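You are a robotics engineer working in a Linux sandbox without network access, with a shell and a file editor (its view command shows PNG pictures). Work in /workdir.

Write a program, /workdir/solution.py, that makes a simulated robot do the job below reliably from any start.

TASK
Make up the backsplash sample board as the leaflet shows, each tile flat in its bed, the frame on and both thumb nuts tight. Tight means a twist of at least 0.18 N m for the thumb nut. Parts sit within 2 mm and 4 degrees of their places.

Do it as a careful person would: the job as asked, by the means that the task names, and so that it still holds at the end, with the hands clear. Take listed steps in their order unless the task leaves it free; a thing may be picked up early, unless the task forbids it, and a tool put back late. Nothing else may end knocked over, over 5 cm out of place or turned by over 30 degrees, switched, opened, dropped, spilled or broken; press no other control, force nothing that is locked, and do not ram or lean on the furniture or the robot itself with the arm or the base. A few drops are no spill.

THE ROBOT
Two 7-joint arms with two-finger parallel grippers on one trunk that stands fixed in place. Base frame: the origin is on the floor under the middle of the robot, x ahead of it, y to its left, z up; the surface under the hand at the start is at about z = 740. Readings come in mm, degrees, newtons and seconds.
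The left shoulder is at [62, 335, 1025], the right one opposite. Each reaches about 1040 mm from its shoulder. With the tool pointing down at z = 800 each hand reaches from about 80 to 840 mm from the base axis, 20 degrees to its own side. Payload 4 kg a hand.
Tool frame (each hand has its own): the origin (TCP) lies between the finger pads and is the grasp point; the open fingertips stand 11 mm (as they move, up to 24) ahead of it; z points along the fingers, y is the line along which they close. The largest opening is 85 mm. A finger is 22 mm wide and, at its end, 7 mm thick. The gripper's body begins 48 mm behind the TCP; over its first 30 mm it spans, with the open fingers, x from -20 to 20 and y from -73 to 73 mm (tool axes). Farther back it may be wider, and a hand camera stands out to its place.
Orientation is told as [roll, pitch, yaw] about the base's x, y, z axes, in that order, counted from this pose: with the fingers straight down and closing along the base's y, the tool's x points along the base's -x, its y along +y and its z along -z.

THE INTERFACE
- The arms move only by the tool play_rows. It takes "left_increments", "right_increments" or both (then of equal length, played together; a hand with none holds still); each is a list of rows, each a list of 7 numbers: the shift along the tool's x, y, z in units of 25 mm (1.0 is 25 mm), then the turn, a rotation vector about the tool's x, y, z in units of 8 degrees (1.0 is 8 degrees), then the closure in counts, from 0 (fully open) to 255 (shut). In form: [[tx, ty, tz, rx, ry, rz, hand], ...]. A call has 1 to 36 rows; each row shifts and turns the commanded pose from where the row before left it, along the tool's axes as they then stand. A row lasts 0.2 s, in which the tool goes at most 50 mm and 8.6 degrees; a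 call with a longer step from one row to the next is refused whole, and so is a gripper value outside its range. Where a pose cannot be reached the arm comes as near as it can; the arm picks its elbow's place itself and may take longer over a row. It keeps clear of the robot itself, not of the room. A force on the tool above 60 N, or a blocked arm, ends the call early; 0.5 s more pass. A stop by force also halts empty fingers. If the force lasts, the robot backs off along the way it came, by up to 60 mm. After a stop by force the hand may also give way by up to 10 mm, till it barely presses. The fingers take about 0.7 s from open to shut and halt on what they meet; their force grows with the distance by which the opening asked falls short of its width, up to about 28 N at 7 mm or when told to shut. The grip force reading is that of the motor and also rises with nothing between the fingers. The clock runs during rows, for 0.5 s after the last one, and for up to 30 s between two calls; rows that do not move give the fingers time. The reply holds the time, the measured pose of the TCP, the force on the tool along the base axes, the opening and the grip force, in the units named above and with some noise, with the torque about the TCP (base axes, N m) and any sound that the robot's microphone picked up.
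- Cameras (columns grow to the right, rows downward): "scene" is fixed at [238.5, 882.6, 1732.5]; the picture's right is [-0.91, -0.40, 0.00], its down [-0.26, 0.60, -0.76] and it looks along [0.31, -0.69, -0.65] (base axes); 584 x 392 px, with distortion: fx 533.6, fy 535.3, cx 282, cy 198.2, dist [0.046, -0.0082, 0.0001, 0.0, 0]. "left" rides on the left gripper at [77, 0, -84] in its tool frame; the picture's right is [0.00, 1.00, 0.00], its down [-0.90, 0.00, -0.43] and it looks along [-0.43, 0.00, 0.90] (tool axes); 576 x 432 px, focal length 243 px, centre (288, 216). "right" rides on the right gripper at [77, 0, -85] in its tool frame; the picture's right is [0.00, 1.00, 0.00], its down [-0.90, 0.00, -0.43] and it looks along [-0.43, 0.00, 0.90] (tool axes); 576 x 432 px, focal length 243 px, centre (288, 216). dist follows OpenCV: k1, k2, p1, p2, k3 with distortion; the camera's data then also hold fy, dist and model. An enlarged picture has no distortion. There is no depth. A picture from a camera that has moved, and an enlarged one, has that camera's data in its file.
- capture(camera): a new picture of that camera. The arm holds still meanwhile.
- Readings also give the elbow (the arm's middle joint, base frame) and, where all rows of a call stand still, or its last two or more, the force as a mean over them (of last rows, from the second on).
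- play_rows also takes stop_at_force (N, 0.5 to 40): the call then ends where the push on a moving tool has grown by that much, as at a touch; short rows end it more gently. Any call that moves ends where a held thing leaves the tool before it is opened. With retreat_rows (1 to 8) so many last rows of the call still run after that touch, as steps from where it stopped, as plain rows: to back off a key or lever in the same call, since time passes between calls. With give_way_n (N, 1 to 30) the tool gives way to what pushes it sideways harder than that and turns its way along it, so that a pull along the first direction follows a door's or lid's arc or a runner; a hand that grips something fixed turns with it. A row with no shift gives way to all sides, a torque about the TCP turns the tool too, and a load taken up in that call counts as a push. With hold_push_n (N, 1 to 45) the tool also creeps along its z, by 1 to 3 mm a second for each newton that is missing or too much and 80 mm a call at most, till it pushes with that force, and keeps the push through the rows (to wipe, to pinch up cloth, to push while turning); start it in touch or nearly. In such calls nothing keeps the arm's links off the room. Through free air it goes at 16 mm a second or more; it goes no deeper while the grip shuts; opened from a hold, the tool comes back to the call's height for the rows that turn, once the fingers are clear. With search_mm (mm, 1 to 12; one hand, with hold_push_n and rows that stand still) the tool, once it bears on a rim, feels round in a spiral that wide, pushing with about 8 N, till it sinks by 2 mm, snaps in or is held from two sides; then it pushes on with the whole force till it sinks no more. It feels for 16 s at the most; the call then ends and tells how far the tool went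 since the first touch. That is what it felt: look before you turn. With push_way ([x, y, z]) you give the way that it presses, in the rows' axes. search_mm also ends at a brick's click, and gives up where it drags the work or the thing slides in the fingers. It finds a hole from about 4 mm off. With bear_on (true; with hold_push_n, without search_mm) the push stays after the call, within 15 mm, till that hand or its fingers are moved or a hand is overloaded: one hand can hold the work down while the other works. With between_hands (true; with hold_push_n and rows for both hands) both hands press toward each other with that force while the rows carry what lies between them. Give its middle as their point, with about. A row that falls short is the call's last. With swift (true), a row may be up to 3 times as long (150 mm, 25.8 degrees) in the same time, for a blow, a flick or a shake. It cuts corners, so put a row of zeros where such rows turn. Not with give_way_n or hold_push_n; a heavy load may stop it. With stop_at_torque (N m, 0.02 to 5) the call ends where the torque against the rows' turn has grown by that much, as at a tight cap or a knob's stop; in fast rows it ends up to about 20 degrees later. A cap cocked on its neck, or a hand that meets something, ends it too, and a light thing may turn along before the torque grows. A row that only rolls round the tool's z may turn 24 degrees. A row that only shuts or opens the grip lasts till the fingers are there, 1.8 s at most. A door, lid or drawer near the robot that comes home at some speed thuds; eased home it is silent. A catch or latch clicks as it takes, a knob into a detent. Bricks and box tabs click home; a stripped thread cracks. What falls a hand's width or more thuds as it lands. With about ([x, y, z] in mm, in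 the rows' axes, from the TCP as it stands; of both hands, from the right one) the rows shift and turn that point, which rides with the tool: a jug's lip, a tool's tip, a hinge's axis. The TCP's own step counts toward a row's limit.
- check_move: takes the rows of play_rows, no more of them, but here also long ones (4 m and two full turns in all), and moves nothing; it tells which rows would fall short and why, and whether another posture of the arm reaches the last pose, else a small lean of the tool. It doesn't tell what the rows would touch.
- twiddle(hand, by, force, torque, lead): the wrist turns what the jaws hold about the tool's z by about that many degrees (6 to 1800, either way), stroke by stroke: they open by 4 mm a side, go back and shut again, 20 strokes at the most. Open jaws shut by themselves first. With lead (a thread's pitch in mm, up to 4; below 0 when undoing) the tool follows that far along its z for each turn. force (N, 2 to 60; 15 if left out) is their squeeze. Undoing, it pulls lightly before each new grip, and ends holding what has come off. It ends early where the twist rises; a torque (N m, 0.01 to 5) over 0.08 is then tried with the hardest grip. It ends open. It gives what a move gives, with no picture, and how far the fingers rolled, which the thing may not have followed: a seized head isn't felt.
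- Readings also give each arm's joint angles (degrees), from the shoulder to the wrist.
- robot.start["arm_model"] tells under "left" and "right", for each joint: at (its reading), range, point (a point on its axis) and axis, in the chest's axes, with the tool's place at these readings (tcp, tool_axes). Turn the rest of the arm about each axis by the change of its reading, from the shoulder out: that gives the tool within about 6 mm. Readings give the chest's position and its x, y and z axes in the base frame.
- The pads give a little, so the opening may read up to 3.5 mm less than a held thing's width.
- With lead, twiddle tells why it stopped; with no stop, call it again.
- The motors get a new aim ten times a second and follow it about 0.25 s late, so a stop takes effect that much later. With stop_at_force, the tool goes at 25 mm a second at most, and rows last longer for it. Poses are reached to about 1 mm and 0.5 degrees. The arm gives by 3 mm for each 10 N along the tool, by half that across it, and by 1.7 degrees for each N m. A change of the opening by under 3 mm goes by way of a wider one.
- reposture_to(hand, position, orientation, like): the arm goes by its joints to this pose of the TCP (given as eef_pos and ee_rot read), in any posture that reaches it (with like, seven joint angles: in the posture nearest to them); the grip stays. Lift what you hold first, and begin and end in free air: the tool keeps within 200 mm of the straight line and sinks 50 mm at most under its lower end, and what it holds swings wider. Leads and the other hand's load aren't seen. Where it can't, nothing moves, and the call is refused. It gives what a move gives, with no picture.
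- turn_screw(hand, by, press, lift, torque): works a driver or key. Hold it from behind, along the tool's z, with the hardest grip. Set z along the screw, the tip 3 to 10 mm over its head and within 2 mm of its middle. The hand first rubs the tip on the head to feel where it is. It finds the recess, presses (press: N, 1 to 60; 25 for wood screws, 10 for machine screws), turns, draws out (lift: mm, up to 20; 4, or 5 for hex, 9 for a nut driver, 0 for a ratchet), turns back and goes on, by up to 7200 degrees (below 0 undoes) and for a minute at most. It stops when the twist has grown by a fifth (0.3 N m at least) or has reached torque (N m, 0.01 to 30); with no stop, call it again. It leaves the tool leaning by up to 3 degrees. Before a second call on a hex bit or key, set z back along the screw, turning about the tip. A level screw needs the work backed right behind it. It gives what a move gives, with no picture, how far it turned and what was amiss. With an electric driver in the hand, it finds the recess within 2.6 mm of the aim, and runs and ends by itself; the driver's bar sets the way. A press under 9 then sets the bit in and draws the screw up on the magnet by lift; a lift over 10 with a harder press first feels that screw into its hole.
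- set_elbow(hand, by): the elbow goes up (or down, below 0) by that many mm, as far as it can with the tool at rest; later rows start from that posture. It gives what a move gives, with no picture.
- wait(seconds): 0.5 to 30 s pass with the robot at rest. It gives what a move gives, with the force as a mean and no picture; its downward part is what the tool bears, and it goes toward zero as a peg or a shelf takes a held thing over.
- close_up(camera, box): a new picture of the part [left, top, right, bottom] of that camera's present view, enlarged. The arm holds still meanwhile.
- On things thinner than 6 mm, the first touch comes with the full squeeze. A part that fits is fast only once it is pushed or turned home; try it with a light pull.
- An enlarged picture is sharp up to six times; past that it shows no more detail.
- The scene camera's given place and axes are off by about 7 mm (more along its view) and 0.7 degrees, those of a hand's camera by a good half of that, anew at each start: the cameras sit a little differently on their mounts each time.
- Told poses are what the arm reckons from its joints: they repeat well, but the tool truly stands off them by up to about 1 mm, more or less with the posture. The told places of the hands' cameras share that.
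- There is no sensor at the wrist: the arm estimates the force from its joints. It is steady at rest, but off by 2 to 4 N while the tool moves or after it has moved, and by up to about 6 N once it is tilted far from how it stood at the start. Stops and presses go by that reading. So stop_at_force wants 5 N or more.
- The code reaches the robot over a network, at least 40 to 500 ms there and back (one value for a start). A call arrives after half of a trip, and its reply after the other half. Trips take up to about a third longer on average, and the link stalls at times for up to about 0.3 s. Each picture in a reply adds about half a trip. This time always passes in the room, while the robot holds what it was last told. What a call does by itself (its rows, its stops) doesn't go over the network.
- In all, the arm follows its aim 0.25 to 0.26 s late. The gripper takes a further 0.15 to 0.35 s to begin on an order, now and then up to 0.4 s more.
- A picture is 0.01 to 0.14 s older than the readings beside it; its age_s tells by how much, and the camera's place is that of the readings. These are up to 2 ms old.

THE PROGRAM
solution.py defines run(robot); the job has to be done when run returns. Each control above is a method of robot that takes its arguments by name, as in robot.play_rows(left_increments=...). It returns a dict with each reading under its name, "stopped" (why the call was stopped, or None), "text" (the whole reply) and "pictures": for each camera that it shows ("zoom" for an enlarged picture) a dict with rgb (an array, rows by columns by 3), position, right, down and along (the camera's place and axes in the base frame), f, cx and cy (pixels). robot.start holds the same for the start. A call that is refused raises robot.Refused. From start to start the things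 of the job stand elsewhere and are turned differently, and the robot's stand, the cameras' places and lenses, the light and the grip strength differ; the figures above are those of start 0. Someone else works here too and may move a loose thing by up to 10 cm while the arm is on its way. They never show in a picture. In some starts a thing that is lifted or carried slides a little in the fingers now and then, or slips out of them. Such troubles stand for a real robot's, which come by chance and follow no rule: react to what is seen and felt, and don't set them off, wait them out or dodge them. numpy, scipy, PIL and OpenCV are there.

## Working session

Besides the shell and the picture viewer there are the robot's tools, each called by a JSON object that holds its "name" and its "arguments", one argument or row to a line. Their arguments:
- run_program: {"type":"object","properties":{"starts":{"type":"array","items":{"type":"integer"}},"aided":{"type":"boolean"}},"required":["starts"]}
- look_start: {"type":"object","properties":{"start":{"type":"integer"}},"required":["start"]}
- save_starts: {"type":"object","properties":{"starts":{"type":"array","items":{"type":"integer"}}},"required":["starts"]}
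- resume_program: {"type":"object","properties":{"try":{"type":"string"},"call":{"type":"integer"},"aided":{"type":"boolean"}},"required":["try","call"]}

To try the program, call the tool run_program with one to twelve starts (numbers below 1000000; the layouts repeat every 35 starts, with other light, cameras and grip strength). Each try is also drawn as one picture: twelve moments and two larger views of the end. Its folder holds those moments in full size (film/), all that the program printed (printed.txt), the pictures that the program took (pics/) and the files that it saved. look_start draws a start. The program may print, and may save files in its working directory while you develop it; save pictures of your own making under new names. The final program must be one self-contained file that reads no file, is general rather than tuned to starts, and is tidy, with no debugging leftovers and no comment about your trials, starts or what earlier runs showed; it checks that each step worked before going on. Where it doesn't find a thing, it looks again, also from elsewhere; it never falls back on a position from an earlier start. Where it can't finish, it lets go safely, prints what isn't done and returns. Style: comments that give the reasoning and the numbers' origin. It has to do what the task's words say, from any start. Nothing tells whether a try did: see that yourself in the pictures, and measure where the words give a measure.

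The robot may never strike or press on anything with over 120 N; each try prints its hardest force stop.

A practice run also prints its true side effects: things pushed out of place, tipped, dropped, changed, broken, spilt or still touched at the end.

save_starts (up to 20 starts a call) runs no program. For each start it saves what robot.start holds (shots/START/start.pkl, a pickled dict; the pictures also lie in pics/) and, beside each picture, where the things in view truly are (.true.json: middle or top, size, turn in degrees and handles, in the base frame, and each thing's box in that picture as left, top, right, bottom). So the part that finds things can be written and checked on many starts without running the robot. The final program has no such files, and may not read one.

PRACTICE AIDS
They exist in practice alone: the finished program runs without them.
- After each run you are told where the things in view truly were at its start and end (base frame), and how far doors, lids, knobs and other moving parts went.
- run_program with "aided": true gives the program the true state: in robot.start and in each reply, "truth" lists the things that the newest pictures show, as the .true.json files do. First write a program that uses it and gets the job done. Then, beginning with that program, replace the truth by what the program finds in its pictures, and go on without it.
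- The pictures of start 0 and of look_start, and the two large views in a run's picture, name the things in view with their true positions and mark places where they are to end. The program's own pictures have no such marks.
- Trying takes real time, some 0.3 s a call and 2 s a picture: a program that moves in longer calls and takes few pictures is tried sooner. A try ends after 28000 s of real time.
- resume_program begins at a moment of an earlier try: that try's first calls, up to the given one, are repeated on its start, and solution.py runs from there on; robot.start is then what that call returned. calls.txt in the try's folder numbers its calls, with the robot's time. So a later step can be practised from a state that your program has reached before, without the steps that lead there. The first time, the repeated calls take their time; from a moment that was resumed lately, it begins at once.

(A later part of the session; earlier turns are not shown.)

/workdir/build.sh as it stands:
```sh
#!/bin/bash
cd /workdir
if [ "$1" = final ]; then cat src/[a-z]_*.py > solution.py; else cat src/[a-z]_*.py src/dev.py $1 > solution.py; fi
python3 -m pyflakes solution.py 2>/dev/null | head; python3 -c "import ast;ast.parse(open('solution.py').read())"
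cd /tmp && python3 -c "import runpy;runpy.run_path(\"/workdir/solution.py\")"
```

{"name": "run_program", "arguments": {
  "starts": [1,4,9,14,20,10,19,30],
  "aided": true
}}

```text
start 1: the program ran to its end; ended at 294 s after 135 calls; force stops 0; side effects: none; picture: runs/028_start1/film.png
truly, at the start (base frame, mm): sample board middle [665.0, -60.0, 762.0], turned -90.0 degrees; travertine tile middle [919.0, -335.0, 745.0], turned -98.0 degrees; travertine tile middle [633.0, -373.0, 745.0], turned 91.0 degrees; medium slate strip middle [803.0, -511.0, 745.0], turned 140.0 degrees; short glass strip middle [667.0, -280.0, 745.0], turned -138.0 degrees; long glass strip middle [625.0, -490.0, 745.0], turned 57.0 degrees; short marble strip middle [526.0, -511.0, 745.0], turned -119.0 degrees; long glass strip middle [544.0, -343.0, 745.0], turned -45.0 degrees; medium glass strip middle [523.0, -137.0, 745.0], turned 77.0 degrees; travertine tile middle [576.0, -244.0, 745.0], turned -1.0 degrees; travertine tile middle [763.0, -400.0, 745.0], turned -73.0 degrees; sample frame middle [654.0, 207.0, 744.0], turned -1.0 degrees; thumb nut middle [541.0, 382.0, 747.0], turned 164.0 degrees; thumb nut middle [727.0, 373.0, 747.0], turned -171.0 degrees; model end wall middle [610.0, -587.0, 780.0], turned 0.0 degrees; model partition middle [610.0, -629.0, 780.0], turned 0.0 degrees
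truly, at the end (base frame, mm): sample board middle [665.0, -60.0, 762.0], turned -90.0 degrees; travertine tile middle [919.0, -335.0, 745.0], turned -98.0 degrees; travertine tile middle [633.0, -373.0, 745.0], turned 91.0 degrees; medium slate strip middle [803.0, -511.0, 745.0], turned 140.0 degrees; short glass strip middle [667.0, -280.0, 745.0], turned -138.0 degrees; long glass strip middle [625.0, -490.0, 745.0], turned 57.0 degrees; short marble strip middle [526.0, -511.0, 745.0], turned -119.0 degrees; long glass strip middle [544.0, -343.0, 745.0], turned -45.0 degrees; medium glass strip middle [523.0, -137.0, 745.0], turned 77.0 degrees; travertine tile middle [576.0, -244.0, 745.0], turned -1.0 degrees; travertine tile middle [763.0, -400.0, 745.0], turned -73.0 degrees; sample frame middle [654.0, 207.0, 744.0], turned -1.0 degrees; thumb nut middle [519.0, 386.0, 747.0], turned -114.0 degrees; thumb nut middle [727.0, 373.0, 747.0], turned -171.0 degrees; model end wall middle [610.0, -587.0, 780.0], turned 0.0 degrees; model partition middle [610.0, -629.0, 780.0], turned 0.0 degrees
the nut stood on its rim
got 1 False

start 4: the program ran to its end; ended at 310 s after 140 calls; force stops 0; side effects: none; picture: runs/028_start4/film.png
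truly, at the start (base frame, mm): sample board middle [642.0, 43.0, 762.0], turned -84.0 degrees; travertine tile middle [906.0, -239.0, 745.0], turned 68.0 degrees; travertine tile middle [658.0, -352.0, 745.0], turned -96.0 degrees; medium slate strip middle [592.0, -402.0, 745.0], turned -75.0 degrees; short glass strip middle [785.0, -118.0, 745.0], turned -83.0 degrees; long glass strip middle [546.0, -289.0, 745.0], turned -89.0 degrees; short marble strip middle [773.0, -211.0, 745.0], turned 10.0 degrees; long glass strip middle [552.0, -193.0, 745.0], turned 163.0 degrees; medium glass strip middle [804.0, -18.0, 745.0], turned 90.0 degrees; travertine tile middle [683.0, -190.0, 745.0], turned -85.0 degrees; travertine tile middle [757.0, -375.0, 745.0], turned 87.0 degrees; sample frame middle [676.0, 317.0, 744.0], turned 4.0 degrees; thumb nut middle [573.0, 454.0, 747.0], turned 153.0 degrees; thumb nut middle [656.0, 487.0, 747.0], turned -64.0 degrees
truly, at the end (base frame, mm): sample board middle [642.0, 43.0, 762.0], turned -84.0 degrees; travertine tile middle [906.0, -239.0, 745.0], turned 68.0 degrees; travertine tile middle [658.0, -352.0, 745.0], turned -96.0 degrees; medium slate strip middle [592.0, -402.0, 745.0], turned -75.0 degrees; short glass strip middle [785.0, -118.0, 745.0], turned -83.0 degrees; long glass strip middle [546.0, -289.0, 745.0], turned -89.0 degrees; short marble strip middle [773.0, -211.0, 745.0], turned 10.0 degrees; long glass strip middle [552.0, -193.0, 745.0], turned 163.0 degrees; medium glass strip middle [804.0, -18.0, 745.0], turned 90.0 degrees; travertine tile middle [683.0, -190.0, 745.0], turned -85.0 degrees; travertine tile middle [757.0, -375.0, 745.0], turned 87.0 degrees; sample frame middle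 [676.0, 317.0, 744.0], turned 4.0 degrees; thumb nut middle [573.0, 454.0, 747.0], turned 153.0 degrees; thumb nut middle [653.0, 500.0, 747.0], turned -80.0 degrees; model partition middle [610.0, -529.0, 780.0], turned 0.0 degrees; model end wall middle [610.0, -487.0, 780.0], turned 0.0 degrees
the nut stood on its rim
got 1 False

start 9: the program ran to its end; ended at 318 s after 133 calls; force stops 0; side effects: none; picture: runs/028_start9/film.png
truly, at the start (base frame, mm): sample board middle [656.0, 46.0, 762.0], turned -87.0 degrees; travertine tile middle [663.0, -171.0, 745.0], turned -83.0 degrees; travertine tile middle [673.0, -350.0, 745.0], turned 0.0 degrees; medium slate strip middle [602.0, -409.0, 745.0], turned 13.0 degrees; short glass strip middle [855.0, -241.0, 745.0], turned -161.0 degrees; long glass strip middle [543.0, -345.0, 745.0], turned 167.0 degrees; short marble strip middle [529.0, -415.0, 745.0], turned 162.0 degrees; long glass strip middle [594.0, -251.0, 745.0], turned -91.0 degrees; medium glass strip middle [531.0, -173.0, 745.0], turned 86.0 degrees; travertine tile middle [783.0, -150.0, 745.0], turned 14.0 degrees; travertine tile middle [787.0, -361.0, 745.0], turned -117.0 degrees; sample frame middle [670.0, 312.0, 744.0], turned 1.0 degrees; thumb nut middle [555.0, 445.0, 747.0], turned 146.0 degrees; thumb nut middle [718.0, 446.0, 747.0], turned 68.0 degrees; model end wall middle [610.0, -487.0, 780.0], turned 0.0 degrees; model partition middle [610.0, -529.0, 780.0], turned 0.0 degrees
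truly, at the end (base frame, mm): sample board middle [656.0, 46.0, 762.0], turned -87.0 degrees; travertine tile middle [663.0, -171.0, 745.0], turned -83.0 degrees; travertine tile middle [673.0, -350.0, 745.0], turned 0.0 degrees; medium slate strip middle [602.0, -409.0, 745.0], turned 13.0 degrees; long glass strip middle [543.0, -345.0, 745.0], turned 167.0 degrees; short marble strip middle [529.0, -415.0, 745.0], turned 162.0 degrees; long glass strip middle [594.0, -251.0, 745.0], turned -91.0 degrees; medium glass strip middle [531.0, -173.0, 745.0], turned 86.0 degrees; travertine tile middle [783.0, -150.0, 745.0], turned 14.0 degrees; travertine tile middle [787.0, -361.0, 745.0], turned -117.0 degrees; sample frame middle [670.0, 312.0, 744.0], turned 1.0 degrees; thumb nut middle [567.0, 455.0, 747.0], turned 117.0 degrees; model partition middle [610.0, -529.0, 780.0], turned 0.0 degrees; model end wall middle [610.0, -487.0, 780.0], turned 0.0 degrees; model window wall middle [685.0, -571.0, 780.0], turned 0.0 degrees; model door wall middle [685.0, -613.0, 780.0], turned 0.0 degrees
the nut stood on its rim
got 1 False

start 14: the program ran to its end; ended at 300 s after 139 calls; force stops 0; side effects: none; picture: runs/028_start14/film.png
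truly, at the start (base frame, mm): sample board middle [646.0, 34.0, 762.0], turned -174.0 degrees; travertine tile middle [663.0, -152.0, 745.0], turned -101.0 degrees; travertine tile middle [592.0, -312.0, 745.0], turned 3.0 degrees; medium slate strip middle [682.0, -396.0, 745.0], turned 72.0 degrees; short glass strip middle [610.0, -406.0, 745.0], turned 98.0 degrees; long glass strip middle [534.0, -389.0, 745.0], turned 155.0 degrees; short marble strip middle [747.0, -316.0, 745.0], turned -119.0 degrees; long glass strip middle [591.0, -176.0, 745.0], turned -93.0 degrees; medium glass strip middle [534.0, -178.0, 745.0], turned -72.0 degrees; travertine tile middle [796.0, -156.0, 745.0], turned -81.0 degrees; travertine tile middle [854.0, -350.0, 745.0], turned -83.0 degrees; sample frame middle [698.0, 292.0, 744.0], turned -10.0 degrees; thumb nut middle [699.0, 459.0, 747.0], turned 148.0 degrees; thumb nut middle [624.0, 456.0, 747.0], turned -53.0 degrees; model end wall middle [610.0, -487.0, 780.0], turned 0.0 degrees; model partition middle [610.0, -529.0, 780.0], turned 0.0 degrees
truly, at the end (base frame, mm): sample board middle [646.0, 34.0, 762.0], turned -174.0 degrees; travertine tile middle [663.0, -152.0, 745.0], turned -101.0 degrees; travertine tile middle [592.0, -312.0, 745.0], turned 3.0 degrees; medium slate strip middle [682.0, -396.0, 745.0], turned 72.0 degrees; short glass strip middle [610.0, -406.0, 745.0], turned 98.0 degrees; long glass strip middle [534.0, -389.0, 745.0], turned 155.0 degrees; short marble strip middle [747.0, -316.0, 745.0], turned -119.0 degrees; long glass strip middle [591.0, -176.0, 745.0], turned -93.0 degrees; medium glass strip middle [534.0, -178.0, 745.0], turned -72.0 degrees; travertine tile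 middle [796.0, -156.0, 745.0], turned -81.0 degrees; travertine tile middle [854.0, -350.0, 745.0], turned -83.0 degrees; sample frame middle [698.0, 292.0, 744.0], turned -10.0 degrees; thumb nut middle [699.0, 459.0, 747.0], turned 148.0 degrees; thumb nut middle [622.0, 472.0, 747.0], turned -37.0 degrees; model partition middle [610.0, -529.0, 780.0], turned 0.0 degrees; model end wall middle [610.0, -487.0, 780.0], turned 0.0 degrees
the nut stood on its rim
got 1 False

start 20: the program ran to its end; ended at 296 s after 134 calls; force stops 0; side effects: none; picture: runs/028_start20/film.png
truly, at the start (base frame, mm): sample board middle [685.0, 119.0, 762.0], turned -90.0 degrees; travertine tile middle [894.0, -102.0, 745.0], turned -141.0 degrees; travertine tile middle [665.0, -225.0, 745.0], turned -92.0 degrees; medium slate strip middle [588.0, -291.0, 745.0], turned 43.0 degrees; short glass strip middle [532.0, 100.0, 745.0], turned -166.0 degrees; long glass strip middle [538.0, -174.0, 745.0], turned -87.0 degrees; short marble strip middle [526.0, -289.0, 745.0], turned 99.0 degrees; long glass strip middle [654.0, -99.0, 745.0], turned -144.0 degrees; medium glass strip middle [531.0, 5.0, 745.0], turned 41.0 degrees; travertine tile middle [758.0, -122.0, 745.0], turned -106.0 degrees; travertine tile middle [882.0, -282.0, 745.0], turned 138.0 degrees; sample frame middle [645.0, 423.0, 744.0], turned 1.0 degrees; thumb nut middle [534.0, 248.0, 747.0], turned 140.0 degrees; thumb nut middle [545.0, 570.0, 747.0], turned -163.0 degrees; model end wall middle [610.0, -387.0, 780.0], turned 0.0 degrees; model partition middle [610.0, -429.0, 780.0], turned 0.0 degrees
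truly, at the end (base frame, mm): sample board middle [685.0, 119.0, 762.0], turned -90.0 degrees; travertine tile middle [665.0, -225.0, 745.0], turned -92.0 degrees; medium slate strip middle [588.0, -291.0, 745.0], turned 43.0 degrees; short glass strip middle [532.0, 100.0, 745.0], turned -166.0 degrees; long glass strip middle [538.0, -174.0, 745.0], turned -87.0 degrees; short marble strip middle [526.0, -289.0, 745.0], turned 99.0 degrees; long glass strip middle [654.0, -99.0, 745.0], turned -144.0 degrees; medium glass strip middle [531.0, 5.0, 745.0], turned 41.0 degrees; travertine tile middle [758.0, -122.0, 745.0], turned -106.0 degrees; sample frame middle [645.0, 423.0, 744.0], turned 1.0 degrees; thumb nut middle [534.0, 248.0, 747.0], turned 140.0 degrees; thumb nut middle [559.0, 574.0, 747.0], turned 81.0 degrees; model partition middle [610.0, -429.0, 780.0], turned 0.0 degrees; model end wall middle [610.0, -387.0, 780.0], turned 0.0 degrees; model door wall middle [685.0, -513.0, 780.0], turned 0.0 degrees; model window wall middle [685.0, -471.0, 780.0], turned 0.0 degrees
the nut stood on its rim
got 1 False

start 10: the program ran to its end; ended at 359 s after 132 calls; force stops 0; side effects: none; picture: runs/028_start10/film.png
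truly, at the start (base frame, mm): sample board middle [691.0, 41.0, 762.0], turned -90.0 degrees; travertine tile middle [673.0, -197.0, 745.0], turned -89.0 degrees; travertine tile middle [653.0, -317.0, 745.0], turned -96.0 degrees; medium slate strip middle [654.0, -424.0, 745.0], turned -9.0 degrees; short glass strip middle [596.0, -152.0, 745.0], turned 91.0 degrees; long glass strip middle [513.0, -322.0, 745.0], turned -79.0 degrees; short marble strip middle [572.0, -388.0, 745.0], turned 124.0 degrees; long glass strip middle [586.0, -266.0, 745.0], turned -95.0 degrees; medium glass strip middle [531.0, -89.0, 745.0], turned -86.0 degrees; travertine tile middle [753.0, -212.0, 745.0], turned -102.0 degrees; travertine tile middle [757.0, -379.0, 745.0], turned -45.0 degrees; sample frame middle [672.0, 322.0, 744.0], turned 7.0 degrees; thumb nut middle [631.0, 470.0, 747.0], turned -158.0 degrees; thumb nut middle [526.0, 478.0, 747.0], turned 71.0 degrees; model end wall middle [610.0, -487.0, 780.0], turned 0.0 degrees; model partition middle [610.0, -529.0, 780.0], turned 0.0 degrees
truly, at the end (base frame, mm): sample board middle [691.0, 41.0, 762.0], turned -90.0 degrees; travertine tile middle [673.0, -197.0, 745.0], turned -89.0 degrees; travertine tile middle [653.0, -317.0, 745.0], turned -96.0 degrees; medium slate strip middle [654.0, -424.0, 745.0], turned -9.0 degrees; short glass strip middle [596.0, -152.0, 745.0], turned 91.0 degrees; long glass strip middle [513.0, -322.0, 745.0], turned -79.0 degrees; short marble strip middle [572.0, -388.0, 745.0], turned 124.0 degrees; long glass strip middle [586.0, -266.0, 745.0], turned -95.0 degrees; medium glass strip middle [531.0, -89.0, 745.0], turned -86.0 degrees; travertine tile middle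 [753.0, -212.0, 745.0], turned -102.0 degrees; travertine tile middle [757.0, -379.0, 745.0], turned -45.0 degrees; sample frame middle [672.0, 322.0, 744.0], turned 7.0 degrees; thumb nut middle [642.0, 484.0, 747.0], turned 168.0 degrees; thumb nut middle [526.0, 478.0, 747.0], turned 71.0 degrees; model partition middle [610.0, -529.0, 780.0], turned 0.0 degrees; model end wall middle [610.0, -487.0, 780.0], turned 0.0 degrees
the nut stood on its rim
got 1 False

start 19: the program ran to its end; ended at 299 s after 132 calls; force stops 0; side effects: none; picture: runs/028_start19/film.png
truly, at the start (base frame, mm): sample board middle [659.0, 99.0, 762.0], turned -1.0 degrees; travertine tile middle [643.0, -158.0, 745.0], turned -96.0 degrees; travertine tile middle [654.0, -286.0, 745.0], turned -91.0 degrees; medium slate strip middle [554.0, -411.0, 745.0], turned 161.0 degrees; short glass strip middle [847.0, -381.0, 745.0], turned 162.0 degrees; long glass strip middle [529.0, -253.0, 745.0], turned -86.0 degrees; short marble strip middle [806.0, -237.0, 745.0], turned 75.0 degrees; long glass strip middle [587.0, -323.0, 745.0], turned 81.0 degrees; medium glass strip middle [529.0, -138.0, 745.0], turned 49.0 degrees; travertine tile middle [741.0, -229.0, 745.0], turned 84.0 degrees; travertine tile middle [765.0, -108.0, 745.0], turned -39.0 degrees; sample frame middle [650.0, 322.0, 744.0], turned 1.0 degrees; thumb nut middle [549.0, 469.0, 747.0], turned -9.0 degrees; thumb nut middle [676.0, 488.0, 747.0], turned -106.0 degrees; model end wall middle [610.0, -487.0, 780.0], turned 0.0 degrees; model partition middle [610.0, -529.0, 780.0], turned 0.0 degrees
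truly, at the end (base frame, mm): sample board middle [659.0, 99.0, 762.0], turned -1.0 degrees; travertine tile middle [643.0, -158.0, 745.0], turned -96.0 degrees; travertine tile middle [654.0, -286.0, 745.0], turned -91.0 degrees; medium slate strip middle [554.0, -411.0, 745.0], turned 161.0 degrees; short glass strip middle [847.0, -381.0, 745.0], turned 162.0 degrees; long glass strip middle [529.0, -253.0, 745.0], turned -86.0 degrees; short marble strip middle [806.0, -237.0, 745.0], turned 75.0 degrees; long glass strip middle [587.0, -323.0, 745.0], turned 81.0 degrees; medium glass strip middle [529.0, -138.0, 745.0], turned 49.0 degrees; travertine tile middle [741.0, -229.0, 745.0], turned 84.0 degrees; travertine tile middle [765.0, -108.0, 745.0], turned -39.0 degrees; sample frame middle [650.0, 322.0, 744.0], turned 1.0 degrees; thumb nut middle [566.0, 480.0, 747.0], turned -71.0 degrees; thumb nut middle [676.0, 488.0, 747.0], turned -106.0 degrees; model partition middle [610.0, -529.0, 780.0], turned 0.0 degrees; model end wall middle [610.0, -487.0, 780.0], turned 0.0 degrees
the nut stood on its rim
got 1 False

start 30: the program ran to its end; ended at 350 s after 136 calls; force stops 0; side effects: none; picture: runs/028_start30/film.png
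truly, at the start (base frame, mm): sample board middle [685.0, -60.0, 762.0], turned -82.0 degrees; travertine tile middle [896.0, -305.0, 745.0], turned 102.0 degrees; travertine tile middle [656.0, -452.0, 745.0], turned -99.0 degrees; medium slate strip middle [571.0, -448.0, 745.0], turned -97.0 degrees; short glass strip middle [509.0, -61.0, 745.0], turned -126.0 degrees; long glass strip middle [521.0, -394.0, 745.0], turned -88.0 degrees; short marble strip middle [557.0, -264.0, 745.0], turned -51.0 degrees; long glass strip middle [649.0, -297.0, 745.0], turned 79.0 degrees; medium glass strip middle [530.0, -191.0, 745.0], turned -119.0 degrees; travertine tile middle [785.0, -281.0, 745.0], turned -98.0 degrees; travertine tile middle [810.0, -450.0, 745.0], turned -122.0 degrees; sample frame middle [665.0, 228.0, 744.0], turned -3.0 degrees; thumb nut middle [573.0, 382.0, 747.0], turned 56.0 degrees; thumb nut middle [725.0, 386.0, 747.0], turned -95.0 degrees; model end wall middle [610.0, -587.0, 780.0], turned 0.0 degrees; model partition middle [610.0, -629.0, 780.0], turned 0.0 degrees
truly, at the end (base frame, mm): sample board middle [685.0, -60.0, 762.0], turned -82.0 degrees; travertine tile middle [896.0, -305.0, 745.0], turned 102.0 degrees; travertine tile middle [656.0, -452.0, 745.0], turned -99.0 degrees; medium slate strip middle [571.0, -448.0, 745.0], turned -97.0 degrees; long glass strip middle [521.0, -394.0, 745.0], turned -88.0 degrees; short marble strip middle [557.0, -264.0, 745.0], turned -51.0 degrees; long glass strip middle [649.0, -297.0, 745.0], turned 79.0 degrees; medium glass strip middle [530.0, -191.0, 745.0], turned -119.0 degrees; travertine tile middle [785.0, -281.0, 745.0], turned -98.0 degrees; travertine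 tile middle [810.0, -450.0, 745.0], turned -122.0 degrees; sample frame middle [665.0, 228.0, 744.0], turned -3.0 degrees; thumb nut middle [570.0, 400.0, 747.0], turned 73.0 degrees; thumb nut middle [725.0, 386.0, 747.0], turned -95.0 degrees; model end wall middle [610.0, -587.0, 780.0], turned 0.0 degrees; model partition middle [610.0, -629.0, 780.0], turned 0.0 degrees; model window wall middle [685.0, -671.0, 780.0], turned 0.0 degrees
the nut stood on its rim
got 1 False
```

```bash
cd /workdir && ./build.sh final && awk 'length>120' solution.py; grep -nE "DEV|truth|log\(|open\(|pickle|import " solution.py; wc -l solution.py; cp solution.py final_v10.py; cp -r src src_v10; diff final_v9.py final_v10.py | grep -c '^[<>]'
```

```text
8:from contextlib import suppress
9:from copy import copy
11:import cv2
12:import numpy as np
13:from scipy.optimize import least_squares
14:from scipy.spatial.transform import Rotation
847:        colours = np.log(self.rgb[face & (self.source == source)] + 4)
851:        ground = np.log(np.median(self.rgb[tuple(self.plain_cells[np.argsort(away)[:200]].T)], 0) + 4)
2151 solution.py
75
```

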